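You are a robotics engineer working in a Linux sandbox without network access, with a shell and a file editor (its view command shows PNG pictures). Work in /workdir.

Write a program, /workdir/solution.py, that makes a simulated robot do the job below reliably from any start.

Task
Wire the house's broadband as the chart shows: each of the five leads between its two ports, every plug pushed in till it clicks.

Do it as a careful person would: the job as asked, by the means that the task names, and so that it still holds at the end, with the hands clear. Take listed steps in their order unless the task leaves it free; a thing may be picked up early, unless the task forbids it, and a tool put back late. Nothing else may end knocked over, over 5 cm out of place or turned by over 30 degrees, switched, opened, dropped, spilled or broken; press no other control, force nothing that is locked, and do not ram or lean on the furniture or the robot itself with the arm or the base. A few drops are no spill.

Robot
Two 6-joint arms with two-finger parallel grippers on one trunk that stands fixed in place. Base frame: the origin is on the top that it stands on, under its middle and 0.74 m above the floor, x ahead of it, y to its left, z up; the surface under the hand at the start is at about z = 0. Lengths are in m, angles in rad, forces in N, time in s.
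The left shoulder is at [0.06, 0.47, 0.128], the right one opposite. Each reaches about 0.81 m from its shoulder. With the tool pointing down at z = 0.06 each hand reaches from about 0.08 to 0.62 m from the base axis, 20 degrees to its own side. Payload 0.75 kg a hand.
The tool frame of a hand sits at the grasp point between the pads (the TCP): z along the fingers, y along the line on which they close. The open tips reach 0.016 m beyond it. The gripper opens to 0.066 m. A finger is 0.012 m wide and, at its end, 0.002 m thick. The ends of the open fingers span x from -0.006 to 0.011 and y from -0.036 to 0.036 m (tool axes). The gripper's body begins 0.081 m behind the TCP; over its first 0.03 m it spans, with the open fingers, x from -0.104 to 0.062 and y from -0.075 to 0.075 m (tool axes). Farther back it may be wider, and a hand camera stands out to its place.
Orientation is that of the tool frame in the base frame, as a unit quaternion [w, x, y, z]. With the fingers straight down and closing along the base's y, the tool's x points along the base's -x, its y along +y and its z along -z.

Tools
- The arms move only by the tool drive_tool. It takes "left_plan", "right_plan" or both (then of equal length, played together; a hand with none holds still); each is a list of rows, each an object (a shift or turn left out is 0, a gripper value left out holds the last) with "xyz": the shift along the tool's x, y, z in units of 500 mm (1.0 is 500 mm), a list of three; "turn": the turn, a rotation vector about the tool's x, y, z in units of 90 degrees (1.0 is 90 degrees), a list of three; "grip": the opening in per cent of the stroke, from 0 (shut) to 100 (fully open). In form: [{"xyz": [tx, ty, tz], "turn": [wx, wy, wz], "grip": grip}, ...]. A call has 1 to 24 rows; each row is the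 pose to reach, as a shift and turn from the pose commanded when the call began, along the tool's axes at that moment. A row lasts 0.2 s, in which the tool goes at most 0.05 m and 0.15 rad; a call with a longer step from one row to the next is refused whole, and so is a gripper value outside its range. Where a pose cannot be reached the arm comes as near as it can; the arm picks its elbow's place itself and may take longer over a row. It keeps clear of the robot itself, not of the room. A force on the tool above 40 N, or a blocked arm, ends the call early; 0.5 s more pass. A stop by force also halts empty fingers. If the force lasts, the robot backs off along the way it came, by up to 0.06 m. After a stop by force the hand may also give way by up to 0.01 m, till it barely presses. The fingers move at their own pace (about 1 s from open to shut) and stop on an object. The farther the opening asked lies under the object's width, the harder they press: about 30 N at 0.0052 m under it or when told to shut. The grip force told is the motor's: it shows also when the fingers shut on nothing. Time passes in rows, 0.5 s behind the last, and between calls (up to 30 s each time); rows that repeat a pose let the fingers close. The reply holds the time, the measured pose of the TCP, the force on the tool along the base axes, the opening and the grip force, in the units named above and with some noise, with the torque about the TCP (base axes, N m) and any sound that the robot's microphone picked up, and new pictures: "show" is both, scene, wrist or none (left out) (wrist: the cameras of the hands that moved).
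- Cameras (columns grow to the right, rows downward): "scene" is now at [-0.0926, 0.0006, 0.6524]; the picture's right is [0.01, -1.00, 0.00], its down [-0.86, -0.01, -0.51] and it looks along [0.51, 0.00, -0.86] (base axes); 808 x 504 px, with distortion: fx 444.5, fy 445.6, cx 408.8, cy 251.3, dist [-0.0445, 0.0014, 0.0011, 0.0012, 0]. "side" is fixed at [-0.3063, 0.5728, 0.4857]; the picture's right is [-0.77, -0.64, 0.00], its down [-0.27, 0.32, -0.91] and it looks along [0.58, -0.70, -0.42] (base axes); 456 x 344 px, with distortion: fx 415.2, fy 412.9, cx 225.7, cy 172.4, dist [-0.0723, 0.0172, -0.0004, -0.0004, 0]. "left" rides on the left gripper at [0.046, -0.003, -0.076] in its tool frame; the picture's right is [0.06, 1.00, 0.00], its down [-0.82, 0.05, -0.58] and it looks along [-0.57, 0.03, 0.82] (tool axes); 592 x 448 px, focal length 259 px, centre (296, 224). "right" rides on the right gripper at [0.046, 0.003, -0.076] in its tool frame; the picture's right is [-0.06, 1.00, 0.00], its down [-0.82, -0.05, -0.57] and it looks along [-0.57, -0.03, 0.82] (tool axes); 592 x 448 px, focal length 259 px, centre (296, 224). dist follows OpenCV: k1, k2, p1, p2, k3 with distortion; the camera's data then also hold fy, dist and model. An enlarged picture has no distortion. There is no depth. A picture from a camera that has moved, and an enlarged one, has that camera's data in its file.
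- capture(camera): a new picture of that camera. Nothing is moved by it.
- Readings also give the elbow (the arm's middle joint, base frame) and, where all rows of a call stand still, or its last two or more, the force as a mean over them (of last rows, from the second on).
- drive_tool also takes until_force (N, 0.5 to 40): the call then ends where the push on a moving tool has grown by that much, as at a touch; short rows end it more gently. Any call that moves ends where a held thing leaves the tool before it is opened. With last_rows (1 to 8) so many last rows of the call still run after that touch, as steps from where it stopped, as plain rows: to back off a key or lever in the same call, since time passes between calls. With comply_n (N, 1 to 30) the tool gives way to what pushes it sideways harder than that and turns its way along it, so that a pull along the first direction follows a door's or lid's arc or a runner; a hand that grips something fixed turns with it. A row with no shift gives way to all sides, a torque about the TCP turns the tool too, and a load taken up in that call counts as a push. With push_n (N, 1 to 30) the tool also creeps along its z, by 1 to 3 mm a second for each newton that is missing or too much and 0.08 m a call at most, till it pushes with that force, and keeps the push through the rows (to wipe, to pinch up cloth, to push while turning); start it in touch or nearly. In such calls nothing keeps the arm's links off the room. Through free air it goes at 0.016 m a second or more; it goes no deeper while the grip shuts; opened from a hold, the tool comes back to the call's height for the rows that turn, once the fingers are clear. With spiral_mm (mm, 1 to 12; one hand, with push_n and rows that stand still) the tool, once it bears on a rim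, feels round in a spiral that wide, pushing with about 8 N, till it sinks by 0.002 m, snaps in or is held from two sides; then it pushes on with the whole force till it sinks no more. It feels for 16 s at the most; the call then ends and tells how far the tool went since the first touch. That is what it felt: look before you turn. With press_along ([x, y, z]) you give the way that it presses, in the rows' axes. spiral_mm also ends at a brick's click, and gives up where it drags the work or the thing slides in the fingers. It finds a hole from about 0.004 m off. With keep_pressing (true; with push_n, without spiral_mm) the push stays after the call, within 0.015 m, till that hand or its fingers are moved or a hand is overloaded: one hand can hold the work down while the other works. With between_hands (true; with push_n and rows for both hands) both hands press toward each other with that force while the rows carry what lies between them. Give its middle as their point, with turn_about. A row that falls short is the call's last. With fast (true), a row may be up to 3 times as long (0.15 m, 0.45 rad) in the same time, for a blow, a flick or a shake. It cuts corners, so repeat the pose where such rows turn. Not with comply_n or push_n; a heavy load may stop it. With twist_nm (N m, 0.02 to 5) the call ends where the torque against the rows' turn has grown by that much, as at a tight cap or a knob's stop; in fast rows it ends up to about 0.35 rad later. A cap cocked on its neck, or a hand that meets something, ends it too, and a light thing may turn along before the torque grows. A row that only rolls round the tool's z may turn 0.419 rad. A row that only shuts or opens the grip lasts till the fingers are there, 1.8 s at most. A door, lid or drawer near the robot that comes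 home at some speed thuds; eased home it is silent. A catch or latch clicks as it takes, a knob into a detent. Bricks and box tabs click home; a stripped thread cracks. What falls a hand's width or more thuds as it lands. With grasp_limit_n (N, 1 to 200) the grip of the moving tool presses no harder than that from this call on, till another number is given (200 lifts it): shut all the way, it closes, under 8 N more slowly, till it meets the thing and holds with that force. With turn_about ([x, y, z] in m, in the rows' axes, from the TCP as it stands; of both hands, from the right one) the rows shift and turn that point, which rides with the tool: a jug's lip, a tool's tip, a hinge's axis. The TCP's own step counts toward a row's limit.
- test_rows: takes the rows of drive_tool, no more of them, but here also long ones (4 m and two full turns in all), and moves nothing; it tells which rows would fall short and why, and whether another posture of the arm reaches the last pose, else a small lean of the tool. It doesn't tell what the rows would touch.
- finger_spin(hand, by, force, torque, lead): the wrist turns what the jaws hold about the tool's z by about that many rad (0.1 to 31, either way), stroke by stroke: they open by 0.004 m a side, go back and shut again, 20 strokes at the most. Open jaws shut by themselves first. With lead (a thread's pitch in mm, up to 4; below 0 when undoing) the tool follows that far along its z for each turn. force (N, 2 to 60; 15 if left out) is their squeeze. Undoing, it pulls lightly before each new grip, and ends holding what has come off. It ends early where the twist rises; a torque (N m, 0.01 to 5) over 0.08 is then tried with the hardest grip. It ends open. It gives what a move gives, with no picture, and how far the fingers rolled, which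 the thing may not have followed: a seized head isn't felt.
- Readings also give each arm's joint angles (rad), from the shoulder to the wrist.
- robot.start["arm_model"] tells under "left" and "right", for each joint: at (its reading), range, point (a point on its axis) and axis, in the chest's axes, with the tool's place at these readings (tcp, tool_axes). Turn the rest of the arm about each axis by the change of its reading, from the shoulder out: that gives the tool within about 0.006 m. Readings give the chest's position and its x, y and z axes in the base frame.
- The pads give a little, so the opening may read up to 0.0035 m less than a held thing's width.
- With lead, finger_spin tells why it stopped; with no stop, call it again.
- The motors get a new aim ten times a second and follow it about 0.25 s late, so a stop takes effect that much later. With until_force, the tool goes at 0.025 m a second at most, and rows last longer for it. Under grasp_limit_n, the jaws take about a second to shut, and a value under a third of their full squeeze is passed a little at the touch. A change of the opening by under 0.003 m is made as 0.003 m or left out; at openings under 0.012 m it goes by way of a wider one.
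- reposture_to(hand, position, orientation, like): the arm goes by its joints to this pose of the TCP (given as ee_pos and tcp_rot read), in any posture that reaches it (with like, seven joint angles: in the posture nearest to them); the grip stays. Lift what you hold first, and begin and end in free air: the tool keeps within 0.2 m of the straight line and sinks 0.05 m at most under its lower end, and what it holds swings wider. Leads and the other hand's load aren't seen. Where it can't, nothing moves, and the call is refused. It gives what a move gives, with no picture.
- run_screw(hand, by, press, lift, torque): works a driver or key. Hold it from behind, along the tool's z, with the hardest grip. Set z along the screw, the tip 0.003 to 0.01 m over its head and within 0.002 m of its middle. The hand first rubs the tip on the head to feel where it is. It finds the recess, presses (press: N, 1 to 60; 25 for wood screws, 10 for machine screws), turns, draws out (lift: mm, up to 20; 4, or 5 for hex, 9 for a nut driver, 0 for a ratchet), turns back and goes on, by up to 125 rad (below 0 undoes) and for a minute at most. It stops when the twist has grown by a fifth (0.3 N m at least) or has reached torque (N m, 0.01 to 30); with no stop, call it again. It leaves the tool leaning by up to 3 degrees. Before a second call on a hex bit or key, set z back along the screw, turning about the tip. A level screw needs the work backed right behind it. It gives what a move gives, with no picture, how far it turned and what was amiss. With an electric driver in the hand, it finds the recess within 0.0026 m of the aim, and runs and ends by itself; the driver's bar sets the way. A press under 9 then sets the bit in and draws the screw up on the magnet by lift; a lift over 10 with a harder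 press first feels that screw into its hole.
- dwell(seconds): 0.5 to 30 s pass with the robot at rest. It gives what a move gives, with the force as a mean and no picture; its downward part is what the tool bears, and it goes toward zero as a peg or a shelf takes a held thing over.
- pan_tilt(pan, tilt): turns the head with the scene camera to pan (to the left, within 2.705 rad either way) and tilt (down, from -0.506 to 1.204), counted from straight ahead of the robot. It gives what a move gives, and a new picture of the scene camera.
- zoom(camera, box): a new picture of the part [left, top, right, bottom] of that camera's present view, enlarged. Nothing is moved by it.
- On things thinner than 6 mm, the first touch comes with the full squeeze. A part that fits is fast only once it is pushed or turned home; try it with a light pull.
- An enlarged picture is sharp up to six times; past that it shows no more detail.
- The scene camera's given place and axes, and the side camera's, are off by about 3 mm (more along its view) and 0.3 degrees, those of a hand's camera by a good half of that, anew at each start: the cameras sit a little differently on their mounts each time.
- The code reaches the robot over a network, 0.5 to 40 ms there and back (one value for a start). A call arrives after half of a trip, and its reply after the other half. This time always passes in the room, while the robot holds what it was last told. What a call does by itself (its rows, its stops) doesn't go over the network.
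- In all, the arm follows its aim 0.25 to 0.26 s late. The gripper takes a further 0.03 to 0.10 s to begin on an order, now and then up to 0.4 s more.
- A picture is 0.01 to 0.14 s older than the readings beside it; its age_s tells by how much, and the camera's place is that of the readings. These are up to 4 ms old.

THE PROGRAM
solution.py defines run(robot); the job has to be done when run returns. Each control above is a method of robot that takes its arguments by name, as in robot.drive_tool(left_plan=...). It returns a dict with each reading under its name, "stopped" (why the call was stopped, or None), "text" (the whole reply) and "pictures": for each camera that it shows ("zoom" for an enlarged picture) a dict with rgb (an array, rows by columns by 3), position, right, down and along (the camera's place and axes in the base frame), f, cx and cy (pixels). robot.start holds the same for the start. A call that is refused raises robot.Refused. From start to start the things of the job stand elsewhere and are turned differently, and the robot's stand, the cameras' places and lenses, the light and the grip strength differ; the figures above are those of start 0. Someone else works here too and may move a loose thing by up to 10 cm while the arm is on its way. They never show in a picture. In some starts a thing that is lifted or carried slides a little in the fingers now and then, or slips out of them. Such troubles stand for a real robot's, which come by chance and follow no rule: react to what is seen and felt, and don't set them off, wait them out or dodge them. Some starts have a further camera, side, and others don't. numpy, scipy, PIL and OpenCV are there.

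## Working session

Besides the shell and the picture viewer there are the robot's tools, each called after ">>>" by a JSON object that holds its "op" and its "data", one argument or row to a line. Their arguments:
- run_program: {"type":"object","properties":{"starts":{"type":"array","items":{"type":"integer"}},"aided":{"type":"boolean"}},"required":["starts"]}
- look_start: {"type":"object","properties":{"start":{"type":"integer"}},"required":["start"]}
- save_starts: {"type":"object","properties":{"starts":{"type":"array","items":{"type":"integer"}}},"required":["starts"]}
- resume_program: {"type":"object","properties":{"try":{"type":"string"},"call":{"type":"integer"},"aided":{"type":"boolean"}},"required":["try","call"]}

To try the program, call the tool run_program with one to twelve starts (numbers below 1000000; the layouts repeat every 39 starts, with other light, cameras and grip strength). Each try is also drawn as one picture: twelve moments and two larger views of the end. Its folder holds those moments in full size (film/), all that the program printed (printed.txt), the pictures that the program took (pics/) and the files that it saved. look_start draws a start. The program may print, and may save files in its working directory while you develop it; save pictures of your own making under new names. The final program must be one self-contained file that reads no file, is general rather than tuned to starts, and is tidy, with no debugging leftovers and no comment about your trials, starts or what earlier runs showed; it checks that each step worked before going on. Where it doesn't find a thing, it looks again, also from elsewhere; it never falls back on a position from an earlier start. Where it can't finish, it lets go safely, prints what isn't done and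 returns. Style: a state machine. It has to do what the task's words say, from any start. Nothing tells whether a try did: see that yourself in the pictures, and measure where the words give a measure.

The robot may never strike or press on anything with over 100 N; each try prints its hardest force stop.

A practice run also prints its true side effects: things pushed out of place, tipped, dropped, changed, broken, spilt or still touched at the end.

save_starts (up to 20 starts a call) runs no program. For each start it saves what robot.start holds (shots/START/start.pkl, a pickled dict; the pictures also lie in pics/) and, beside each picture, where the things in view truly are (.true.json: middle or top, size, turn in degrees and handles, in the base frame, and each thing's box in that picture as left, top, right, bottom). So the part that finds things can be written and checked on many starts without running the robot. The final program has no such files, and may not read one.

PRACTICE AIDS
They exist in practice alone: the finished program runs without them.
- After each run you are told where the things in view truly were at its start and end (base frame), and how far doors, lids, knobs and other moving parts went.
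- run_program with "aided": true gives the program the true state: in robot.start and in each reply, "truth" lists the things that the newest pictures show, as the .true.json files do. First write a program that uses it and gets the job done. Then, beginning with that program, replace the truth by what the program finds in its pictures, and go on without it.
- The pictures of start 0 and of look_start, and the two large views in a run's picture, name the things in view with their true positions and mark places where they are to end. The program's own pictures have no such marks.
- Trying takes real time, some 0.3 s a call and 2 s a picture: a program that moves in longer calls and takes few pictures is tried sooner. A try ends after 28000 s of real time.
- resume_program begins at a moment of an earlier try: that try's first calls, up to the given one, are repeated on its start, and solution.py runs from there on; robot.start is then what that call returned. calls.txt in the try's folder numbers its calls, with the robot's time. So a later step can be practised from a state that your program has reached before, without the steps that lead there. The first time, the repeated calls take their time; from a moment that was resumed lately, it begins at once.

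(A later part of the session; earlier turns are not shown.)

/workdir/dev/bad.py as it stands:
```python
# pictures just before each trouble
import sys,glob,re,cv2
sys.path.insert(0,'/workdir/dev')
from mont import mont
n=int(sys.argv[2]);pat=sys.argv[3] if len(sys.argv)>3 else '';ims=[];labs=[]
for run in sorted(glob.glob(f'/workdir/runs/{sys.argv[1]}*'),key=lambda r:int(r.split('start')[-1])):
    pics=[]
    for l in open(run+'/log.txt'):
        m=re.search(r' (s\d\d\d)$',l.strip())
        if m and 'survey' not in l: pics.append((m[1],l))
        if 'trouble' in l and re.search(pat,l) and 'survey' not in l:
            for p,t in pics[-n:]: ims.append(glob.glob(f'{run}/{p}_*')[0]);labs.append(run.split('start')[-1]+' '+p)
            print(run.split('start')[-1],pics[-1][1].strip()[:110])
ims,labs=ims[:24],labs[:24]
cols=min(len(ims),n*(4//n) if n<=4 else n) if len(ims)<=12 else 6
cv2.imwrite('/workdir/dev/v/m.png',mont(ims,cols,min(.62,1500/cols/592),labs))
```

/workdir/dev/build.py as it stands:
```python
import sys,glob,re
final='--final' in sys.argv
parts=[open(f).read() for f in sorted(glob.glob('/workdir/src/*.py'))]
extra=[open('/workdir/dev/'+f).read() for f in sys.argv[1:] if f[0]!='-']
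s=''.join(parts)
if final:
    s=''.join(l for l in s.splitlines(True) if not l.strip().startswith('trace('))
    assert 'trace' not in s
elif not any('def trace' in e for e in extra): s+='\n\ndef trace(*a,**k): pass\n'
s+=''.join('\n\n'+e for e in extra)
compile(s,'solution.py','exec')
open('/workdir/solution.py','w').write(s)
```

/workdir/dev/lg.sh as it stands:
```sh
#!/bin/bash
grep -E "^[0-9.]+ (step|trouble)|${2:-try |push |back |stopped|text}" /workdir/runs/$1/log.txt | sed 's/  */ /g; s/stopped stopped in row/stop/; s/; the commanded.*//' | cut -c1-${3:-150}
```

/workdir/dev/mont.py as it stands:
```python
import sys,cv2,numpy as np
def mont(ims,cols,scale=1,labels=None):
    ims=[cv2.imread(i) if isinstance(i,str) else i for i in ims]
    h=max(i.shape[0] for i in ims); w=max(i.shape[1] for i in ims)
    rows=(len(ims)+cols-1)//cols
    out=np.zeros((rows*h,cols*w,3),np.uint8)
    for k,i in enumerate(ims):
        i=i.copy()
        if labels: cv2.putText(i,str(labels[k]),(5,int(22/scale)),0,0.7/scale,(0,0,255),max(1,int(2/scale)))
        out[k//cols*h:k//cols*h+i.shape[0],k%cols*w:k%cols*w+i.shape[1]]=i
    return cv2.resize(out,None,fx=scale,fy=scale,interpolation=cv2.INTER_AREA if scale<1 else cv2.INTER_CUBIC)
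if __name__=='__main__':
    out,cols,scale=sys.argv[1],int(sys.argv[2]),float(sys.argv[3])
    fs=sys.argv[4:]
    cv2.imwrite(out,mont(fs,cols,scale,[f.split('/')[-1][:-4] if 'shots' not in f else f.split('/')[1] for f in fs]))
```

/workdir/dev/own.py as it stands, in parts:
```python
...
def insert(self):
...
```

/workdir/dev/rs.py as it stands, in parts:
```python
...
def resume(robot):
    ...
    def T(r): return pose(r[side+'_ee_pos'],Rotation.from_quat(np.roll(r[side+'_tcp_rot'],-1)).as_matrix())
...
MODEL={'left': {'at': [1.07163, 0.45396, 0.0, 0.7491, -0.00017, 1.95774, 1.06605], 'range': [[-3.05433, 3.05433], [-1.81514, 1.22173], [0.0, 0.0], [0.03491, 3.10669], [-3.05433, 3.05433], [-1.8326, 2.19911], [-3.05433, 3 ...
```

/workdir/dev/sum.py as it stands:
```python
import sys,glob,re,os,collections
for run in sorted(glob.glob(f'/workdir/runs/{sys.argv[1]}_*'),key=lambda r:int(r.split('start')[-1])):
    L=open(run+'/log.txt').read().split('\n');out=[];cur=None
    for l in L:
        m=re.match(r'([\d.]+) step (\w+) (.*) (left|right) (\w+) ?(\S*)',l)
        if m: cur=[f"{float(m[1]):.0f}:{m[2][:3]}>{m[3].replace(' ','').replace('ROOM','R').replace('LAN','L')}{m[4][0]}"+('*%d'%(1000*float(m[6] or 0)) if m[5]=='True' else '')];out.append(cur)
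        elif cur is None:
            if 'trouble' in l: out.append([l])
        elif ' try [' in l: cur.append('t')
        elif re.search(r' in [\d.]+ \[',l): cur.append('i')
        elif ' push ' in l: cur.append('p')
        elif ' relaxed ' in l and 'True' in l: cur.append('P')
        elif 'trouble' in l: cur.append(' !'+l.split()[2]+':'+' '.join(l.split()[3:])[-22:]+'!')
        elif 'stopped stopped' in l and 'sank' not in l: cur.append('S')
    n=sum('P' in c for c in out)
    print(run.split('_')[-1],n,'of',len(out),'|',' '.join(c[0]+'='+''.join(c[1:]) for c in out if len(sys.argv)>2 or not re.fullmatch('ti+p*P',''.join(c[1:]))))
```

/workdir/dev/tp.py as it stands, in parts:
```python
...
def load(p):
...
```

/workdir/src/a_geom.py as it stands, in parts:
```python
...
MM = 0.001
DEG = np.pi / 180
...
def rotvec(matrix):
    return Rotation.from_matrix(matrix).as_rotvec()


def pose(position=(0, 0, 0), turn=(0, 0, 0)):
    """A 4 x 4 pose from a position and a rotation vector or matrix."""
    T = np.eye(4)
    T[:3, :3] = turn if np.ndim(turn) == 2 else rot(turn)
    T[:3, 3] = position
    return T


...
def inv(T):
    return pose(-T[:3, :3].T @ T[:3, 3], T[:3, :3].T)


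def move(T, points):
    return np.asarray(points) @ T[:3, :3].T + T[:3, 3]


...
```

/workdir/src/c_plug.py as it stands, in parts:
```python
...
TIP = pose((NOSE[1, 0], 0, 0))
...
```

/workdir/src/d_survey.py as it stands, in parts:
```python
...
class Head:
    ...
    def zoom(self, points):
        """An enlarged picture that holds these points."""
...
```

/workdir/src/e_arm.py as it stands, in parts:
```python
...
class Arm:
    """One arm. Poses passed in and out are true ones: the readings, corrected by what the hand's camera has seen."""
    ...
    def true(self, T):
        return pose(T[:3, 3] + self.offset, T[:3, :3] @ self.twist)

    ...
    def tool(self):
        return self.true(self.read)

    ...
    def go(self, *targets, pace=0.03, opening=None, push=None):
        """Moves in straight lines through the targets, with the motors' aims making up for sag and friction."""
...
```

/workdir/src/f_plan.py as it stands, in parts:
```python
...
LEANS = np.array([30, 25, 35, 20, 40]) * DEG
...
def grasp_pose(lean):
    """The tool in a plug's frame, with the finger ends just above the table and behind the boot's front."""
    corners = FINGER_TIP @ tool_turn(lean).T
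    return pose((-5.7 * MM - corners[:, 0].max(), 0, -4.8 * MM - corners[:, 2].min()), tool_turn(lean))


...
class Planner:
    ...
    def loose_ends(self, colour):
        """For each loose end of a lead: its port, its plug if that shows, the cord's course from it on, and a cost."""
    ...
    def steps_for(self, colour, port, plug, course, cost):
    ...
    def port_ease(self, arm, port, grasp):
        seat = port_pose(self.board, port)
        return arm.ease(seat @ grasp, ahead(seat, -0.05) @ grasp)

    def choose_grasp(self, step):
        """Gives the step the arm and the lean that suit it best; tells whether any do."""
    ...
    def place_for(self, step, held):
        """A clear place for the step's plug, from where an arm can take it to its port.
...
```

```bash
cd /workdir && awk '$1>217 && $1<245 || $1>545 && $1<570 || $1>1298' runs/043_start10/log.txt | grep -E "push|stopped|relaxed|text|trouble| go " | grep -v state | sed 's/  */ /g; s/; the comm.*//' | cut -c1-150 | grep -vE "go .*moved" ; echo; for r in runs/04[13]_*; do echo -n "$r: "; grep -E " push [0-9]+ .*True" $r/log.txt | awk '{printf "%s ",$3}'; echo; done
```

```text
 227.6 push 13 [9.2 -0.4 -0.3 -0.2 -0.2 -0.1] [-16.1 3.2 5.1] False 
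 229.5 push 16 [9.3 -0.4 -0.4 -0.2 -0.2 -0.1] [-19.3 3.7 6.4] False 
 231.4 push 19 [9.5 -0.6 -0.4 -0.0 -0.2 -0.5] [-23.4 9.9 3.8] False 
 233.3 push 22 [10.0 -0.9 -0.4 -0.0 -0.2 -1.2] [-25.4 5.9 4.8] False 
 235.3 stopped stopped in row 7 (left hand): the arm was blocked
 236.1 relaxed [12.2 -0.8 0.4 -0.1 -0.6 -1.8] [ 1.6 -1. -2.6] False 
 238.2 stopped stopped in row 8 (left hand): the force on the tool passed its limit at 40 N (the readings are from after the stop)
238.2 trouble back_off the left arm stopped in row 8 (left hand): the force on the tool passed its limit at 40 N (the readings are from after the stop
 240.3 stopped stopped in row 5 (left hand): the force on the tool passed its limit at 44 N (the readings are from after the stop)
240.3 trouble recover the left arm stopped in row 5 (left hand): the force on the tool passed its limit at 44 N (the readings are from after the stop)
 553.6 push 13 [8.3 -0.3 -0.2 -0.3 0.1 -0.2] [-14.8 5.5 2. ] False 
 555.5 push 16 [8.7 -0.7 -0.4 -0.4 0.1 -0.1] [-17.5 4.5 4.5] False 
 557.5 push 19 [9.9 -0.6 -0.3 -0.3 0.3 -1.0] [-21.9 6.8 1.4] False 
 559.4 push 22 [12.0 -1.2 -0.5 -0.6 -0.3 -1.5] [-23.6 3. 4.4] False 
 560.7 stopped stopped in row 4 (left hand): the arm was blocked
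 561.4 relaxed [11.0 -0.8 -0.0 -0.5 -0.4 -1.4] [ 3. -4.3 -0.7] False 
 563.6 stopped stopped in row 9 (left hand): the force on the tool passed its limit at 40 N (the readings are from after the stop)
563.6 trouble back_off the left arm stopped in row 9 (left hand): the force on the tool passed its limit at 40 N (the readings are from after the stop
 565.7 stopped stopped in row 5 (left hand): the force on the tool passed its limit at 45 N (the readings are from after the stop)
565.7 trouble recover the left arm stopped in row 5 (left hand): the force on the tool passed its limit at 45 N (the readings are from after the stop)
 1305.7 push 13 [9.9 -0.8 -0.9 -0.1 -0.0 -0.2] [-14.1 2.2 3.4] False 
 1307.7 push 16 [11.4 -0.7 -0.7 -0.4 -0.8 -1.0] [-14.1 -0.9 6.8] False 
 1309.6 push 19 [11.9 -0.8 -0.6 -0.7 -0.9 -1.9] [-17.9 -0.4 9.2] False 
 1311.5 push 22 [12.6 -0.9 -0.5 -1.0 -0.8 -2.9] [-21. 0.6 4.4] False 
 1312.4 stopped stopped in row 2 (left hand): the arm was blocked
 1313.1 relaxed [13.0 -0.6 0.2 -0.8 -0.9 -3.3] [ 2. -3.7 -2.7] False 
 1315.1 stopped stopped in row 8 (left hand): the force on the tool passed its limit at 40 N (the readings are from after the stop)
1315.1 trouble back_off the left arm stopped in row 8 (left hand): the force on the tool passed its limit at 40 N (the readings are from after the sto
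 1317.3 stopped stopped in row 5 (left hand): the force on the tool passed its limit at 47 N (the readings are from after the stop)
1317.3 trouble recover the left arm stopped in row 5 (left hand): the force on the tool passed its limit at 47 N (the readings are from after the stop
1326.0 trouble survey too many tries 

runs/041_start1: 13 16 16 16 19 13 13 13 13 13 
runs/041_start3: 13 13 16 13 13 13 13 16 19 
runs/041_start4: 16 13 16 19 13 16 13 22 16 13 
runs/041_start5: 16 19 13 13 16 13 13 13 13 19 
runs/041_start6: 19 13 19 13 19 13 13 16 13 13 
runs/041_start7: 16 16 13 13 13 13 13 13 19 
runs/043_start10: 19 13 19 19 16 19 13 16 13 
runs/043_start11: 16 13 13 13 19 13 13 13 13 13 
runs/043_start3: 13 16 13 13 13 13 16 13 16 13 
runs/043_start7: 16 19 13 13 13 13 13 16 19 
runs/043_start8: 13 16 13 13 13 13 16 13 13 19 
runs/043_start9: 16 13 13 13 13 13 13 13 13 13 
```

```bash
cd /workdir && grep -nE " (22[0-9]|23[0-9]|11[5-9]|12[0-8])\.[0-9]" runs/043_start10/calls.txt | cut -c1-150; sed -n 1,3p runs/043_start10/calls.txt | cut -c1-200; python3 - <<'EOF'
import json,glob
print(open(glob.glob('/workdir/shots/10/pics/*scene.true.json')[0]).read()[:700])
EOF
```

```text
77:77 116.1 s drive_tool
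78:78 117.6 s drive_tool
79:79 119.5 s drive_tool
80:80 121.4 s drive_tool
81:81 123.3 s drive_tool
82:82 125.3 s drive_tool
83:83 126.9 s drive_tool
84:84 127.6 s reposture_to
142:142 220.3 s drive_tool
143:143 221.7 s drive_tool
144:144 223.0 s drive_tool
145:145 224.3 s drive_tool
146:146 225.6 s drive_tool
147:147 227.6 s drive_tool
148:148 229.5 s drive_tool
149:149 231.4 s drive_tool
150:150 233.3 s drive_tool
151:151 235.3 s drive_tool
152:152 236.1 s reposture_to
153:153 238.2 s drive_tool
154:154 238.9 s reposture_to
1 0.8 s reposture_to
2 3.7 s drive_tool
3 4.4 s reposture_to
{"time_s": 0.0, "things": [{"name": "grey lead", "centre": [0.185, 0.287, 0.003], "corners": [[0.111, 0.282, 0.002], [0.264, 0.213, 0.006], [0.293, 0.279, 0.006], [0.123, 0.343, 0.002]], "top_z": 0.006, "box": [176, 261, 265, 369]}, {"name": "grey plug", "centre": [0.313, 0.27, 0.006], "size": [0.014, 0.012, 0.047], "yaw": -114.0, "tilt": 90, "foot_top_z": [0.0, 0.012], "box": [226, 238, 243, 262]}, {"name": "grey plug", "centre": [0.284, 0.204, 0.006], "size": [0.014, 0.012, 0.047], "yaw": -114.0, "tilt": 90, "foot_top_z": [0.0, 0.012], "box": [261, 249, 278, 273]}, {"name": "blue lead", "centre": [0.174, -0.037, 0.004], "corners": [[0.097, -0.011, 0.004], [0.112, -0.077, 0.002], [0.275, -0
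```

```bash
cd /workdir && cat > dev/t6.py <<'EOF'
def run(robot):
    side,M,J,show=resume(robot)
    print([l[:150] for l in robot.start['text'].split('\n') if not l.startswith(('left','right','chest','head p','time'))])
    def pic(n):
        r=robot.zoom(camera=side,box=[216,130,386,258]);cv2.imwrite(n+'.png',r['pictures']['zoom']['rgb'][...,::-1])
    pic('a')
    for f in (22,25,28,30):
        r=robot.drive_tool(**{side+'_plan':[{}]*7},push_n=f,comply_n=1,press_along=(M.T@[1,0,0]).tolist(),turn_about=[-0.019,0,0.023]);show(f,r)
    pic('b')
EOF
python3 dev/build.py rs.py t6.py
```

```text
(no output)
```

>>> {"op": "resume_program", "data": {
  "try": "043_start10",
  "call": 151
}}

```text
start 10: the program crashed; ended at 235 s after 0 calls; force stops 0; side effects: nb blue lead a is still touched; picture: runs/044_start10/film.png
truly, at the start (base frame, m): grey lead middle [0.185, 0.287, 0.003]; grey plug middle [0.313, 0.27, 0.006], turned -114.0 degrees; grey plug middle [0.284, 0.204, 0.006], turned -114.0 degrees; blue lead middle [0.174, -0.037, 0.004]; blue plug middle [0.3, 0.003, 0.006], turned -89.0 degrees; blue plug middle [0.297, -0.071, 0.006], turned -87.0 degrees; green lead middle [0.235, 0.108, 0.003]; green plug middle [0.349, 0.168, 0.006], turned -78.0 degrees; green plug middle [0.364, 0.098, 0.006], turned -78.0 degrees; yellow lead middle [0.196, -0.26, 0.003]; yellow plug middle [0.324, -0.242, 0.006], turned -98.0 degrees; yellow plug middle [0.314, -0.313, 0.006], turned -98.0 degrees; red lead middle [0.241, -0.018, 0.003]; red plug middle [0.358, 0.028, 0.006], turned -88.0 degrees; red plug middle [0.373, -0.043, 0.006], turned -85.0 degrees; wiring chart middle [0.634, -0.025, 0.173], turned -90.0 degrees
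truly, at the end (base frame, m): grey lead middle [0.185, 0.287, 0.003]; grey plug middle [0.313, 0.27, 0.006], turned -114.0 degrees; grey plug middle [0.284, 0.204, 0.006], turned -114.0 degrees; blue lead middle [0.304, -0.047, 0.029]; blue plug middle [0.422, 0.02, 0.053], turned -91.0 degrees; blue plug middle [0.424, -0.112, 0.054], turned -90.0 degrees; green lead middle [0.235, 0.108, 0.003]; green plug middle [0.349, 0.168, 0.006], turned -78.0 degrees; green plug middle [0.364, 0.098, 0.006], turned -78.0 degrees; yellow lead middle [0.196, -0.26, 0.003]; yellow plug middle [0.324, -0.242, 0.006], turned -98.0 degrees; yellow plug middle [0.314, -0.313, 0.006], turned -98.0 degrees; red lead middle [0.242, -0.017, 0.003]; red plug middle [0.358, 0.033, 0.006], turned -87.0 degrees; red plug middle [0.373, -0.043, 0.006], turned -85.0 degrees; wiring chart middle [0.634, -0.025, 0.173], turned -90.0 degrees
Traceback (most recent call last):
  File "solution.py", line 1538, in run
    side,M,J,show=resume(robot)
                  ~~~~~~^^^^^^^
  File "solution.py", line 1532, in resume
    show('start',s)
    ~~~~^^^^^^^^^^^
  File "solution.py", line 1530, in show
    print(w,'%.1f'%r['time_s'],(t-T0)[:3,3]*1000,rotvec(t[:3,:3]@M.T)/DEG,'F',r[side+'_wrist_force'],'lead',(tau/STIFFNESS*1000).round(),(r['stopped'] or '')[:50],'SNAP' if 'snap' in r['text'] else '')
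                                                                                                             ~~~^~~~~~~~~~
ValueError: operands could not be broadcast together with shapes (3,) (6,)
```

```bash
cd /workdir && python3 - <<'EOF'
s=open('/workdir/dev/rs.py').read()
model=s[s.index('MODEL='):]
open('/workdir/dev/rs.py','w').write('''import pickle,os,types
np.set_printoptions(precision=1,suppress=True,linewidth=200)
def trace(*a,**k): pass
def resume(robot,side=None):
    s=dict(robot.start)
    side=side or min(('left','right'),key=lambda k:s[k+'_gripper_width'])
    s['arm_model']=MODEL;s['pictures']=robot.capture(camera=side)['pictures']
    arm=Arm(types.SimpleNamespace(start=s),side);arm.robot=robot
    return arm
'''+model)
EOF
cat > dev/t6.py <<'EOF'
def run(robot):
    arm=resume(robot);tip=inv(grasp_pose(30*DEG))@TIP;p=tip[:3,3];T0=arm.tool;X=np.array([1.,0,0])
    def err(): return np.r_[(move(arm.tool,p)-move(T0,p))*1000,rotvec(arm.tool[:3,:3]@T0[:3,:3].T)/DEG]
    def at(x,y=0,z=0): return pose(np.array([x,y,z])*MM)@T0
    def out():
        for f in (3,7,11,15,18,20):
            arm.go(at(err()[0]-1.5),pace=0.0015,push=(p,-f*X))
            if err()[0]<3: break
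        print('  out',f,err()[:3]);arm.go(at(0),pace=0.0015);arm.clicked=False
    for name,d in (('plain',0),('d.4',.4),('d.8',.8),('plain',0)):
      try:
        L=[]
        for f in (5,9,11,13,15,17,19,21):
            x=err()[0]+(3 if f==5 else .7)
            arm.go(*([at(x,d),at(x,0,d),at(x,-d),at(x,0,-d)] if d and f>5 else []),at(x),pace=0.0015,push=(p,f*X));L.append(round(err()[0],1))
            if arm.clicked: break
        print(name,f,arm.clicked,np.array(L),err(),arm.force)
        arm.go(at(err()[0]-.5));print('  rest',err())
        out()
      except Stopped as e: print(name,f,str(e)[:80],err())
EOF
python3 dev/build.py rs.py t6.py
```

```text
(no output)
```

>>> {"op": "resume_program", "data": {
  "try": "043_start10",
  "call": 77
}}

```text
start 10: the program ran to its end; ended at 188 s after 41 calls; force stops 0; side effects: nb blue lead a is still touched; picture: runs/045_start10/film.png
truly, at the start (base frame, m): grey lead middle [0.185, 0.287, 0.003]; grey plug middle [0.313, 0.27, 0.006], turned -114.0 degrees; grey plug middle [0.284, 0.204, 0.006], turned -114.0 degrees; blue lead middle [0.174, -0.037, 0.004]; blue plug middle [0.3, 0.003, 0.006], turned -89.0 degrees; blue plug middle [0.297, -0.071, 0.006], turned -87.0 degrees; green lead middle [0.235, 0.108, 0.003]; green plug middle [0.349, 0.168, 0.006], turned -78.0 degrees; green plug middle [0.364, 0.098, 0.006], turned -78.0 degrees; yellow lead middle [0.196, -0.26, 0.003]; yellow plug middle [0.324, -0.242, 0.006], turned -98.0 degrees; yellow plug middle [0.314, -0.313, 0.006], turned -98.0 degrees; red lead middle [0.241, -0.018, 0.003]; red plug middle [0.358, 0.028, 0.006], turned -88.0 degrees; red plug middle [0.373, -0.043, 0.006], turned -85.0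 degrees; wiring chart middle [0.634, -0.025, 0.173], turned -90.0 degrees
truly, at the end (base frame, m): grey lead middle [0.185, 0.287, 0.003]; grey plug middle [0.313, 0.27, 0.006], turned -114.0 degrees; grey plug middle [0.284, 0.204, 0.006], turned -114.0 degrees; blue lead middle [0.298, -0.053, 0.029]; blue plug middle [0.411, 0.018, 0.052], turned -90.0 degrees; blue plug middle [0.424, -0.112, 0.054], turned -89.0 degrees; green lead middle [0.235, 0.108, 0.003]; green plug middle [0.349, 0.168, 0.006], turned -78.0 degrees; green plug middle [0.364, 0.098, 0.006], turned -78.0 degrees; yellow lead middle [0.196, -0.26, 0.003]; yellow plug middle [0.324, -0.242, 0.006], turned -98.0 degrees; yellow plug middle [0.314, -0.313, 0.006], turned -98.0 degrees; red lead middle [0.242, -0.017, 0.003]; red plug middle [0.358, 0.033, 0.006], turned -87.0 degrees; red plug middle [0.373, -0.043, 0.006], turned -85.0 degrees; wiring chart middle [0.634, -0.025, 0.173], turned -90.0 degrees
plain 19 the left arm stopped in row 3 (left hand): the arm was blocked; the commanded po [ 5.5  0.1  0.2 -0.   0.1 -0. ]
d.4 19 the left arm stopped in row 3 (left hand): the arm was blocked; the commanded po [ 6.5 -0.2  0.2 -0.2  0.1 -0.1]
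d.8 17 True [ 6.5  6.9  7.1  7.4  7.3 10.4] [10.4 -0.   0.4 -0.4  0.1 -0.2] [-12.7  -5.   -9.8]
  rest [ 9.2  0.2  0.4 -0.1 -0.  -0. ]
d.8 17 the left arm stopped in row 4 (left hand): the arm was blocked; the commanded po [ 8.6  0.1  0.3  0.  -0.3  0. ]
plain 5 True [8.6] [ 8.6 -0.1  0.1 -0.   0.2  0.5] [-12.3   9.9   3.2]
  rest [ 8.5 -0.   0.4  0.   0.1  0.4]
  out 18 [-62.7 -42.6  -5.3]
```

```bash
cd /workdir && for s in 3 9 8 10 11; do awk '/^[0-9.]+ step/{on=($0 ~ /True 0\.[0-9]/); if(on) printf "\n%s %s %s %s:",FILENAME,$1,$3,$NF} on&&/ cord /{printf " c%s %s %s %s",$3,$6,$NF,""} on&&/ down /{d=$5" F"$NF} on&&/ width /{printf " down %s w %s",d,$3}' runs/043_start$s/log.txt | sed 's/runs.043_start//; s/.log.txt//'; done; python3 dev/bad.py 043 1 grasp >/dev/null
```

```text
3 332.0 green 0.045: c0.861 19.7 s057  c0.766 -2.5 s058  down -0.9 F1.9] w 0
3 360.4 green 0.065: c0.848 13.3 s060  c0.775 -0.9 s061  down 0.0 F1.4] w 0
3 472.5 green 0.085: c0.834 10.9 s079  c0.775 -1.9 s080  down -0.4 F2.3] w 0
3 501.0 green 0.105: c0.832 8.9 s082  c0.78 -2.8 s083  down 0.2 F1.1] w 0
3 531.7 green 0.075: c0.836 10.9 s085  c0.769 -2.2 s086  down -0.8 F1.3] w 0
3 712.6 green 0.075: c0.869 26.2 s106  c0.773 -1.3 s107  down -0.5 F1.2] w 0.0026
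9 170.4 red 0.065: c0.835 6.5 s030  c0.797 -2.2 s031  down -0.4 F] w 0.0028
9 252.6 yellow 0.045: c0.797 8.8 s041  c0.733 -1.3 s042  down 0.8 F2.4] w 0.0024
9 531.8 grey 0.045: c0.857 18.0 s087  c0.774 -2.8 s088  down 1.2 F0.4] w 0
9 560.6 grey 0.055: c0.818 16.5 s090  c0.76 -0.5 s091  down 0.7 F] w 0
9 588.2 grey 0.075: c0.835 17.3 s093  c0.762 -2.5 s094  down 0.6 F1.6] w 0
9 615.2 grey 0.095: c0.815 14.9 s096  c0.763 -1.4 s097  down 0.3 F0.2] w 0
8 533.6 green 0.045: c0.828 8.6 s083  c0.763 -2.4 s084  down -0.1 F2.7] w 0
8 606.5 green 0.095: c0.816 6.4 s094  c0.761 -2.8 s095  down -0.7 F] w 0.0029
10 249.0 blue 0.095: c0.884 23.9 s042  c0.776 -1.3 s043  down -1.2 F2.7] w 0.0033
10 285.9 blue 0.065: c0.934 38.2 s045  c0.787 -1.6 s046  down -0.9 F1.3] w 0.003
10 326.0 blue 0.125: c0.905 30.7 s048  c0.775 -1.2 s049  down 0.1 F2.1] w 0
10 355.7 blue 0.105: c0.927 38.5 s051  c0.784 -1.2 s052  down -1.1 F2.3] w 0
10 385.1 blue 0.085: c0.952 42.7 s054  c0.789 3.1 s055  down -0.3 F2.2] w 0
10 413.8 blue 0.125: c0.905 29.9 s057  c0.778 -0.7 s058  down -0.4 F2.1] w 0
10 444.6 blue 0.055: c0.932 42.9 s060  c0.852 10.5 s061  down -0.8 F1.7] w 0.0033
10 481.1 blue 0.045: c0.833 5.6 s063  c0.803 -1.3 s064  down -0.6 F3.1] w 0.0026
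10 574.5 blue 0.135: c0.824 15.9 s074  c0.773 -1.0 s075  down -1.0 F1.8] w 0.003
10 612.7 blue 0.135: c0.869 24.2 s077  c0.776 -1.1 s078  down -0.9 F3.1] w 0
10 644.0 blue 0.065: c0.922 40.1 s080  c0.767 -0.9 s081  down -0.7 F1.7] w 0.0019
10 724.6 red 0.085: c0.835 -0.7 s091  c0.836 -1.1 s092  down 0.4 F1.5] w 0.0026
10 813.0 blue 0.135: c0.835 14.7 s102  c0.765 -0.9 s103  down -0.4 F2.9] w 0.0033
10 853.9 blue 0.125: c0.839 18.4 s105  c0.766 -1.5 s106  down -1.2 F2.3] w 0.003
10 1084.7 blue 0.105: c0.893 24.3 s140  c0.752 -1.2 s141  down -1.2 F1.4] w 0
10 1199.5 blue 0.085: c0.895 24.7 s159  c0.777 -1.6 s160  down -0.8 F2.1] w 0.003
10 1234.7 blue 0.045: c0.82 8.1 s162  c0.776 -0.7 s163  down 0.6 F1.5] w 0.0026
11 208.5 yellow 0.045: c0.789 7.1 s038  c0.737 -1.5 s039  down 0.4 F2.1] w 0.003
11 496.6 yellow 0.085: c0.789 5.6 s084  c0.756 -1.5 s085  down 0.6 F2.1] w 0.003
```

View /workdir/dev/v/m.png

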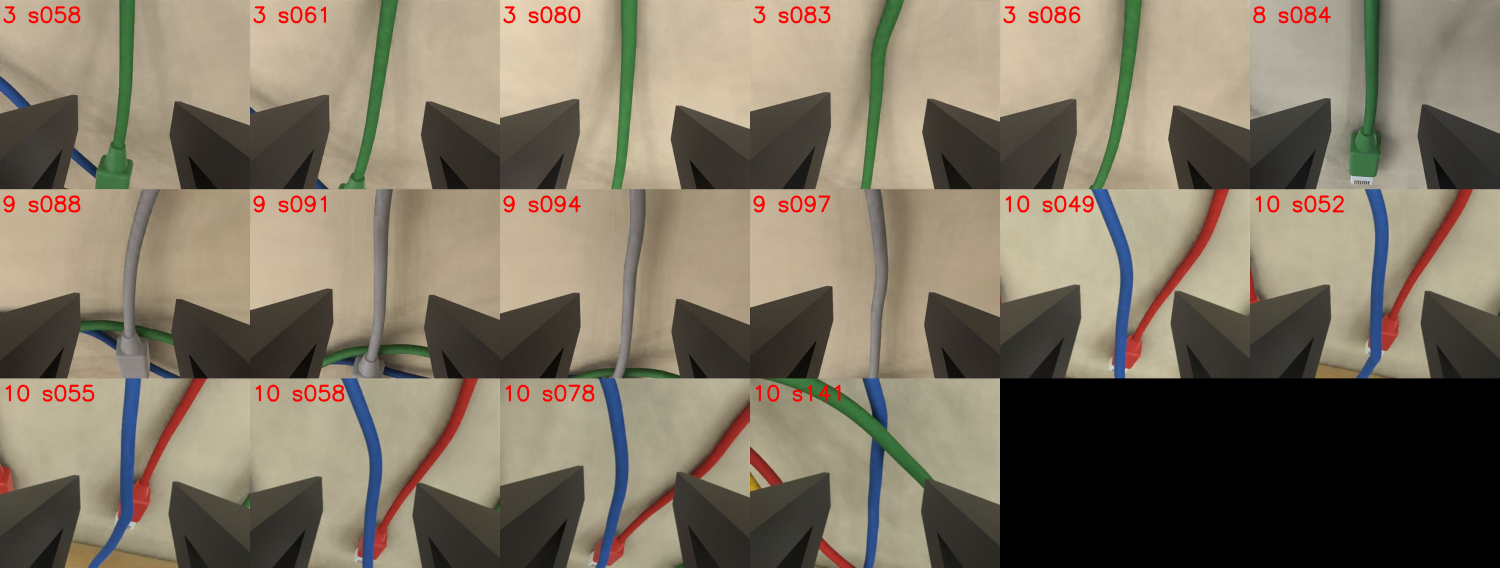

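```bash
cd /workdir && python3 dev/sum.py 043 1 | sed 's/![^!]*!/!/g' | grep -E "^start(3|7|8|9)"; cat > dev/sv2.py <<'EOF'
import sys,cv2,re
sys.path.insert(0,'/workdir/dev')
from mont import mont
ims=[];labs=[]
for arg in sys.argv[2:]:
    st,sel=arg.split(':');run=f'{sys.argv[1]}_start{st}';L=open(f'/workdir/runs/{run}/log.txt').read().split('\n');S=[]
    for i,l in enumerate(L):
        if re.match(r'\s+[\d.]+ survey',l):
            n=l.split()[-1];m=re.match(r'[\d.]+ step (\w+) (.*) (left|right) (\w+) ?(\S*)',L[i+1])
            S.append((f'/workdir/runs/{run}/{n}_survey.jpg',f"{st}:{len(S)} {float(l.split()[0]):.0f}s "+(f"{m[1]}>{m[2]} {m[3][0]} {m[5] if m[4][0]=='T' else ''}" if m else '')))
    for k in eval('['+sel+']'):
        if -len(S)<=k<len(S): ims.append(cv2.imread(S[k][0])[20:,110:-40]);labs.append(S[k][1])
cols=2 if len(ims)<=4 else 3
cv2.imwrite('/workdir/dev/v/m.png',mont(ims,cols,min(.8,1560/cols/ims[0].shape[1]),labs))
EOF
python3 dev/sv2.py 043 3:6,7,15,16,17,18 7:2,3,-5 8:6,7,8,9,10 9:11
```

```text
start3 10 of 20 | 26:blu>L3l=tiiipP 72:blu>R1r=tiiiippP 118:red>R4r=tiiipP 164:red>L2l=tiiiipP 210:yel>L4r=tiiipP 254:yel>R3r=tiiipP 297:gre>R2l*0= 332:gre>R2l*45= ! 360:gre>R2l*65= ! 389:gre>WANl=tiiippP 432:gre>LINEl=tiiipP 472:gre>R2l*85= ! 501:gre>R2l*105= ! 532:gre>R2l*75= ! 559:gre>L1l=tiiiippP 606:gre>R2l*0= 640:gre>R2l*0= 675:gre>R2l*0= 713:gre>R2l*75= 748:gre>R2r=ttiiipP
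start7 9 of 11 | 26:blu>L3r=tiiippP 74:blu>R1r=tiiiipppP 122:red>R4r=tiiipP 166:yel>L4r=tiipP 213:yel>R3r=tiiipP 256:gre>R2l*0= 292:gre>R2r= ! 334:gre>R2r=tiiipP 379:gre>L1l=tiiipP 424:gre>WANl=tiiiippP 471:gre>LINEl=tiiipppP !
start8 10 of 16 | 27:red>R4r=tiiiipP 72:red>L2r=tiiiippP 121:blu>R1r=tiiipP 164:blu>L3r=tiiipP 208:yel>L4r=tiiipP 251:yel>R3r=tiiiipP 296:gre>R2l*0= 330:gre>R2l*0= 367:gre>R2l*0= 402:gre>R2r= ! 441:gre>WANl=tiiiippP 490:gre>LINEl=tiiipP 534:gre>R2l*45= ! 563:gre>L1l=tiiipP 606:gre>R2r*95= 644:gre>R2r=tiiipppP
start9 10 of 17 | 27:blu>L3l=tiiippP 75:blu>R1r=tiiiipP 121:red>R4r=tiiipP 170:red>L2r*65= 206:red>L2r=tiiiipP 253:yel>L4r*45= 285:yel>L4r=tiiipP 328:yel>R3r=tiiipP 371:gre>R2l*0= 403:gre>R2r=tiiipP 448:gre>L1l=tiiiipP 492:gre>LINEl=tiiipP 532:gre>WANl*45= ! 561:gre>WANl*55= ! 588:gre>WANl*75= ! 615:gre>WANl*95= ! 642:gre>WANl=tiiipP
```

View /workdir/dev/v/m.png

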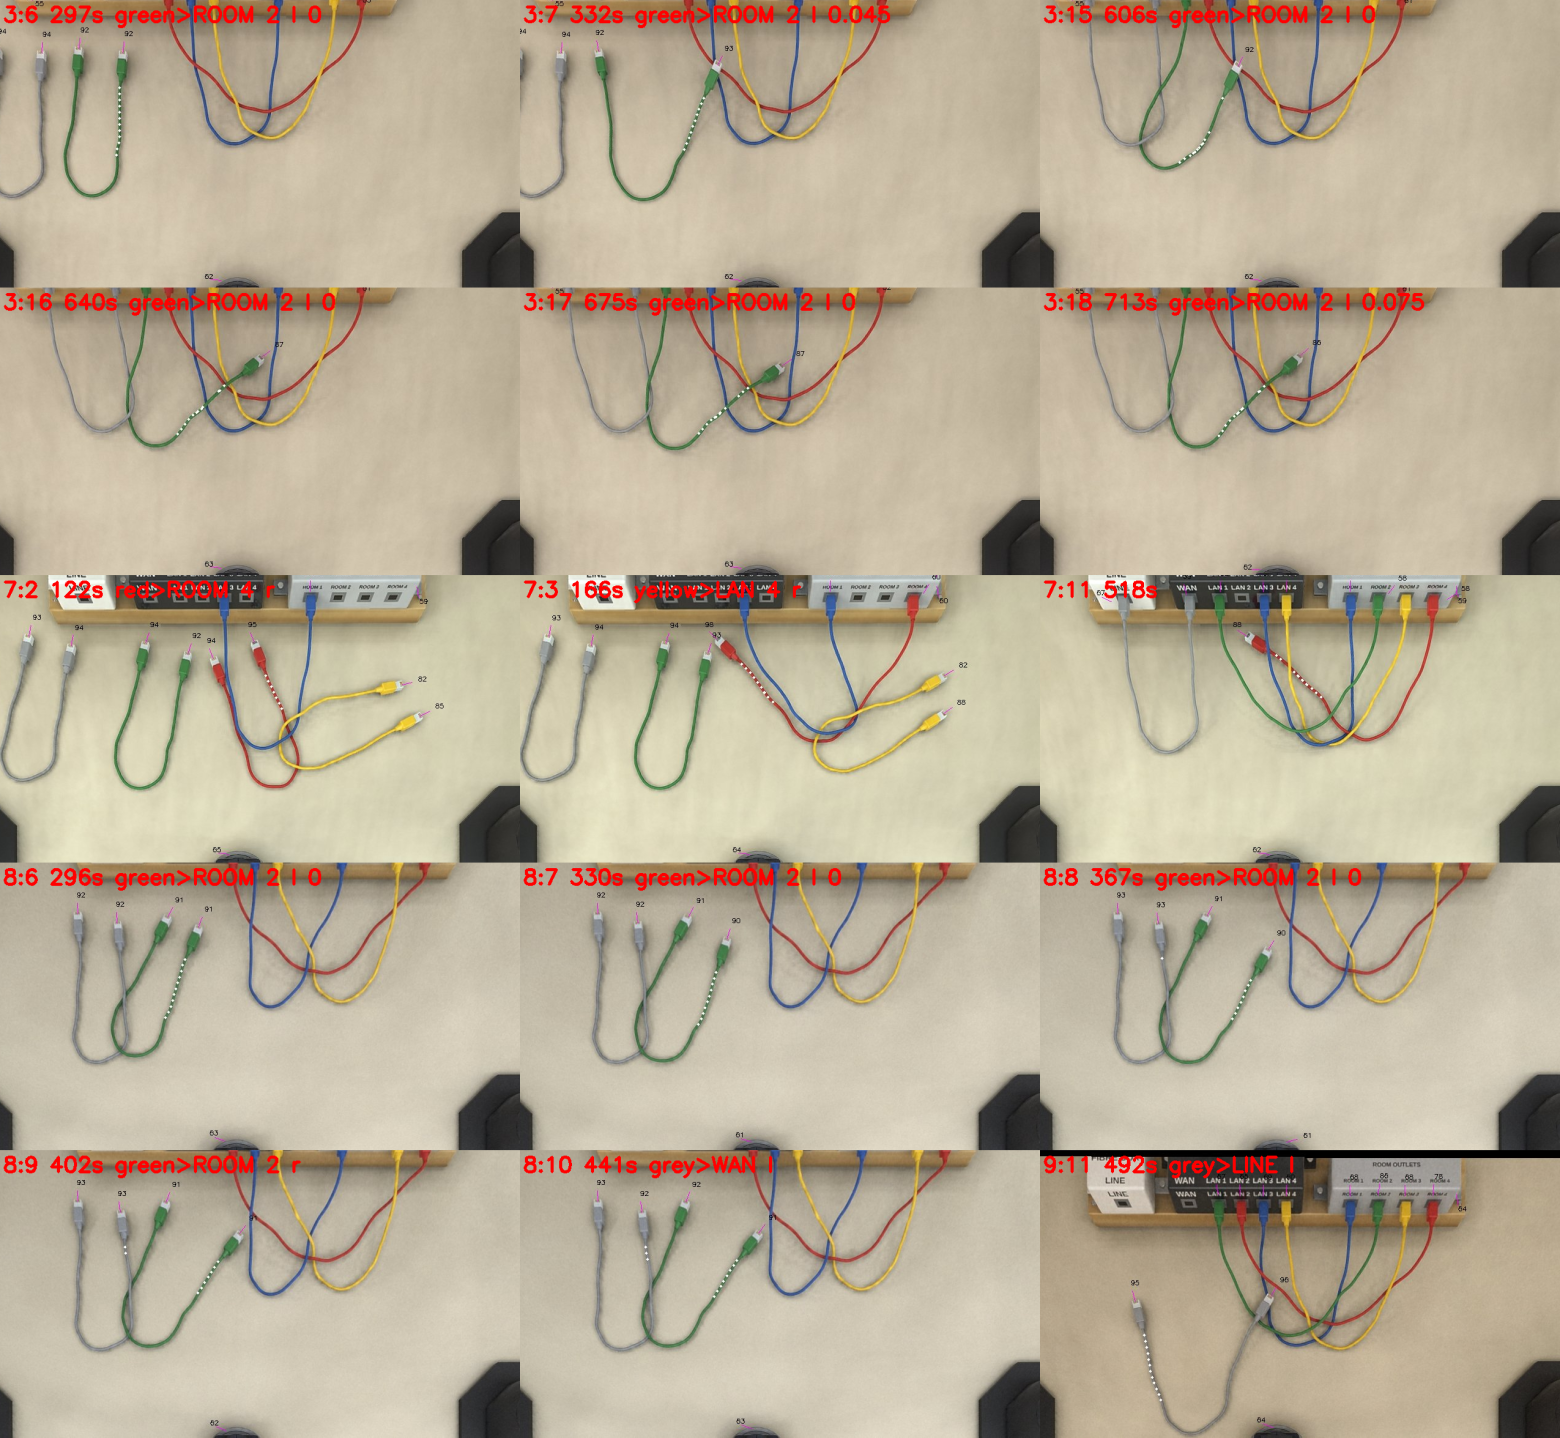

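```bash
cd /workdir && for s in 7 8; do grep -B14 "slid too far" runs/043_start$s/log.txt | grep -vE "state" | sed 's/  */ /g' | cut -c1-150; done; cd dev; cat > tp3.py <<'EOF'
from tp import *
P,S=load(sorted(glob.glob('/workdir/runs/043_start7/s0*_survey.jpg'))[3].replace('_survey.jpg','.pkl'));P.table=S
for a in P.arms: print(a.side,[round(P.port_ease(a,'LAN 2',grasp_pose(l)),2) for l in LEANS],a.chain.span)
for e in P.loose_ends('red'):
    for s in list(P.steps_for('red',*e))[:9]: print(round(s.behind,3),s.to_port,round(s.cost,1),P.choose_grasp(s) and (s.arm.side,P.place_for(s,inv(s.grasp))[0]),end='; ')
EOF
python3 tp3.py; python3 bad.py 043 2 slid
```

```text
 304.7 go r moved [-6 7 -13 8 3 -13] err [-3 3 -1 3 -1 -4] lead [1 -10 -15 -4 4 2] tcp [1 -1 -2] q [ 1.34 0.84 0.88 -0.63 1.41 1.55]
 306.6 go r moved [-49 61 26 -12 -96 11] err [0 1 5 2 -1 -2] lead [-3 -8 -5 -9 -3 5] tcp [-1 -1 -3] q [ 1.29 0.9 0.91 -0.65 1.31 1.57]
 308.0 plug 0.885 True 0.978 [0.3 1.2 0.7 0.5 -0.2 -0.7] s050
 309.4 go r moved [-1 27 -46 1 24 -4] err [4 5 -0 -2 3 -0] lead [-7 -11 -16 1 0 -2] tcp [-2 0 -2] q [ 1.29 0.93 0.87 -0.65 1.32 1.57]
 310.7 go r moved [-7 -1 -17 4 5 -12] err [0 5 -10 -0 4 -4] lead [-3 -46 -6 -1 -4 2] tcp [0 1 0] q [ 1.29 0.93 0.86 -0.65 1.33 1.56]
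 311.8 go r moved [2 -9 23 0 -12 14] err [-1 -0 1 1 -2 2] lead [4 -41 -1 -8 -1 0] tcp [0 -0 -0] q [ 1.29 0.92 0.88 -0.65 1.32 1.57]
 311.8 down [0.5 -0.8 -0.1 0.0 0.0 0.0] [ 2.5 12. -2.2] 
 313.6 go r moved [-17 30 -17 -2 -18 -10] err [-3 2 -3 1 2 -4] lead [1 -8 -13 -8 -5 1] tcp [2 -1 -0] q [ 1.27 0.95 0.87 -0.65 1.3 1.57]
 313.6 down [1.7 -0.5 -0.0 0.0 0.0 0.0] [-3.8 -9.7 2. ] 
 314.5 width 0.013 
 317.4 go r moved [52 -89 -105 23 191 -75] err [-0 6 -16 3 13 -6] lead [0 -47 0 -4 -10 3] tcp [-0 0 1] q [ 1.32 0.86 0.76 -0.63 1.48 1.5 ]
 317.4 held True 0.86 [-4.3 -0.1 1.2 0.1 -0.0 -0.3] s051
317.4 trouble lift the plug has slid too far in the fingers 
 411.9 go r moved [-7 38 -35 6 17 22] err [-1 -5 14 3 -10 5] lead [-1 -1 -29 -3 13 -2] tcp [0 -0 -1] q [ 1.17 0.9 0.65 -0.32 1.67 1.86]
 413.8 go r moved [-28 -4 167 -5 -160 24] err [-0 -4 9 1 -4 3] lead [-2 -2 -8 -6 2 0] tcp [-0 -1 -0] q [ 1.14 0.9 0.82 -0.33 1.51 1.88]
 414.9 plug 0.948 True 0.917 [-0.8 0.6 2.3 -1.3 0.2 -0.2] s064
 416.2 go r moved [0 6 -7 -4 3 2] err [2 -5 10 -4 -5 2] lead [-5 -1 -26 -0 8 -4] tcp [-1 -0 0] q [ 1.14 0.9 0.83 -0.33 1.5 1.88]
 416.2 down [-0.5 -0.8 0.4 0.0 0.0 0.0] [-4.1 -9.2 -0.2] 
 418.0 go r moved [-7 13 24 2 -29 3] err [4 2 -4 2 11 -1] lead [-7 -8 4 -2 -14 3] tcp [-3 -0 -0] q [ 1.13 0.91 0.85 -0.33 1.47 1.89]
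 419.3 go r moved [0 6 -11 -3 -0 -14] err [8 1 -1 0 6 -8] lead [-11 -7 -14 -6 -8 6] tcp [-4 2 -0] q [ 1.13 0.92 0.84 -0.33 1.47 1.87]
 420.6 go r moved [-10 -3 6 -0 -7 9] err [2 -0 1 1 1 3] lead [-4 -40 -1 -4 -4 0] tcp [-1 0 -0] q [ 1.12 0.91 0.85 -0.33 1.46 1.88]
 420.6 down [2.9 0.8 -0.0 0.0 0.0 0.0] [ 3.9 8.3 -1.7] 
 421.7 width 0.0129 
 424.6 go r moved [27 -4 -254 3 257 -59] err [-2 -0 12 2 -6 -0] lead [2 -6 -28 -7 9 -2] tcp [0 -1 -3] q [ 1.15 0.91 0.6 -0.33 1.72 1.82]
 424.6 held True 0.983 [-4.3 -0.1 1.0 -0.2 0.7 -0.0] s065
424.6 trouble lift the plug has slid too far in the fingers 
left [1.0, 1.0, 1.0, 1.0, 1.0] 0.6058997146500195
right [0.08, 0.0, 0.36, 0.0, 0.62] 0.6059308968998602
0 True 0.2 False; 0 False 1.7 False; 0.045 False 1.9 ('right', inf); 0.055 False 2.1 ('right', inf); 0.065 False 2.4 ('right', inf); 0.075 False 2.6 ('right', inf); 0.085 False 3.0 ('right', inf); 0.095 False 3.3 ('right', inf); 0.105 False 3.8 ('right', inf); 0.045 False 5.9 ('right', inf); 0.055 False 6.1 ('right', inf); 0.065 False 6.4 ('right', inf); 0.075 False 6.6 ('right', inf); 0.085 False 7.1 ('right', inf); 0.095 False 9.6 ('right', inf); 0.105 False 12.5 ('right', inf); 0.115 False 11.4 ('right', inf); 0.125 False 9.5 ('right', inf); 7 317.4 held True 0.86 [-4.3 -0.1 1.2 0.1 -0.0 -0.3] s051
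8 424.6 held True 0.983 [-4.3 -0.1 1.0 -0.2 0.7 -0.0] s065
```

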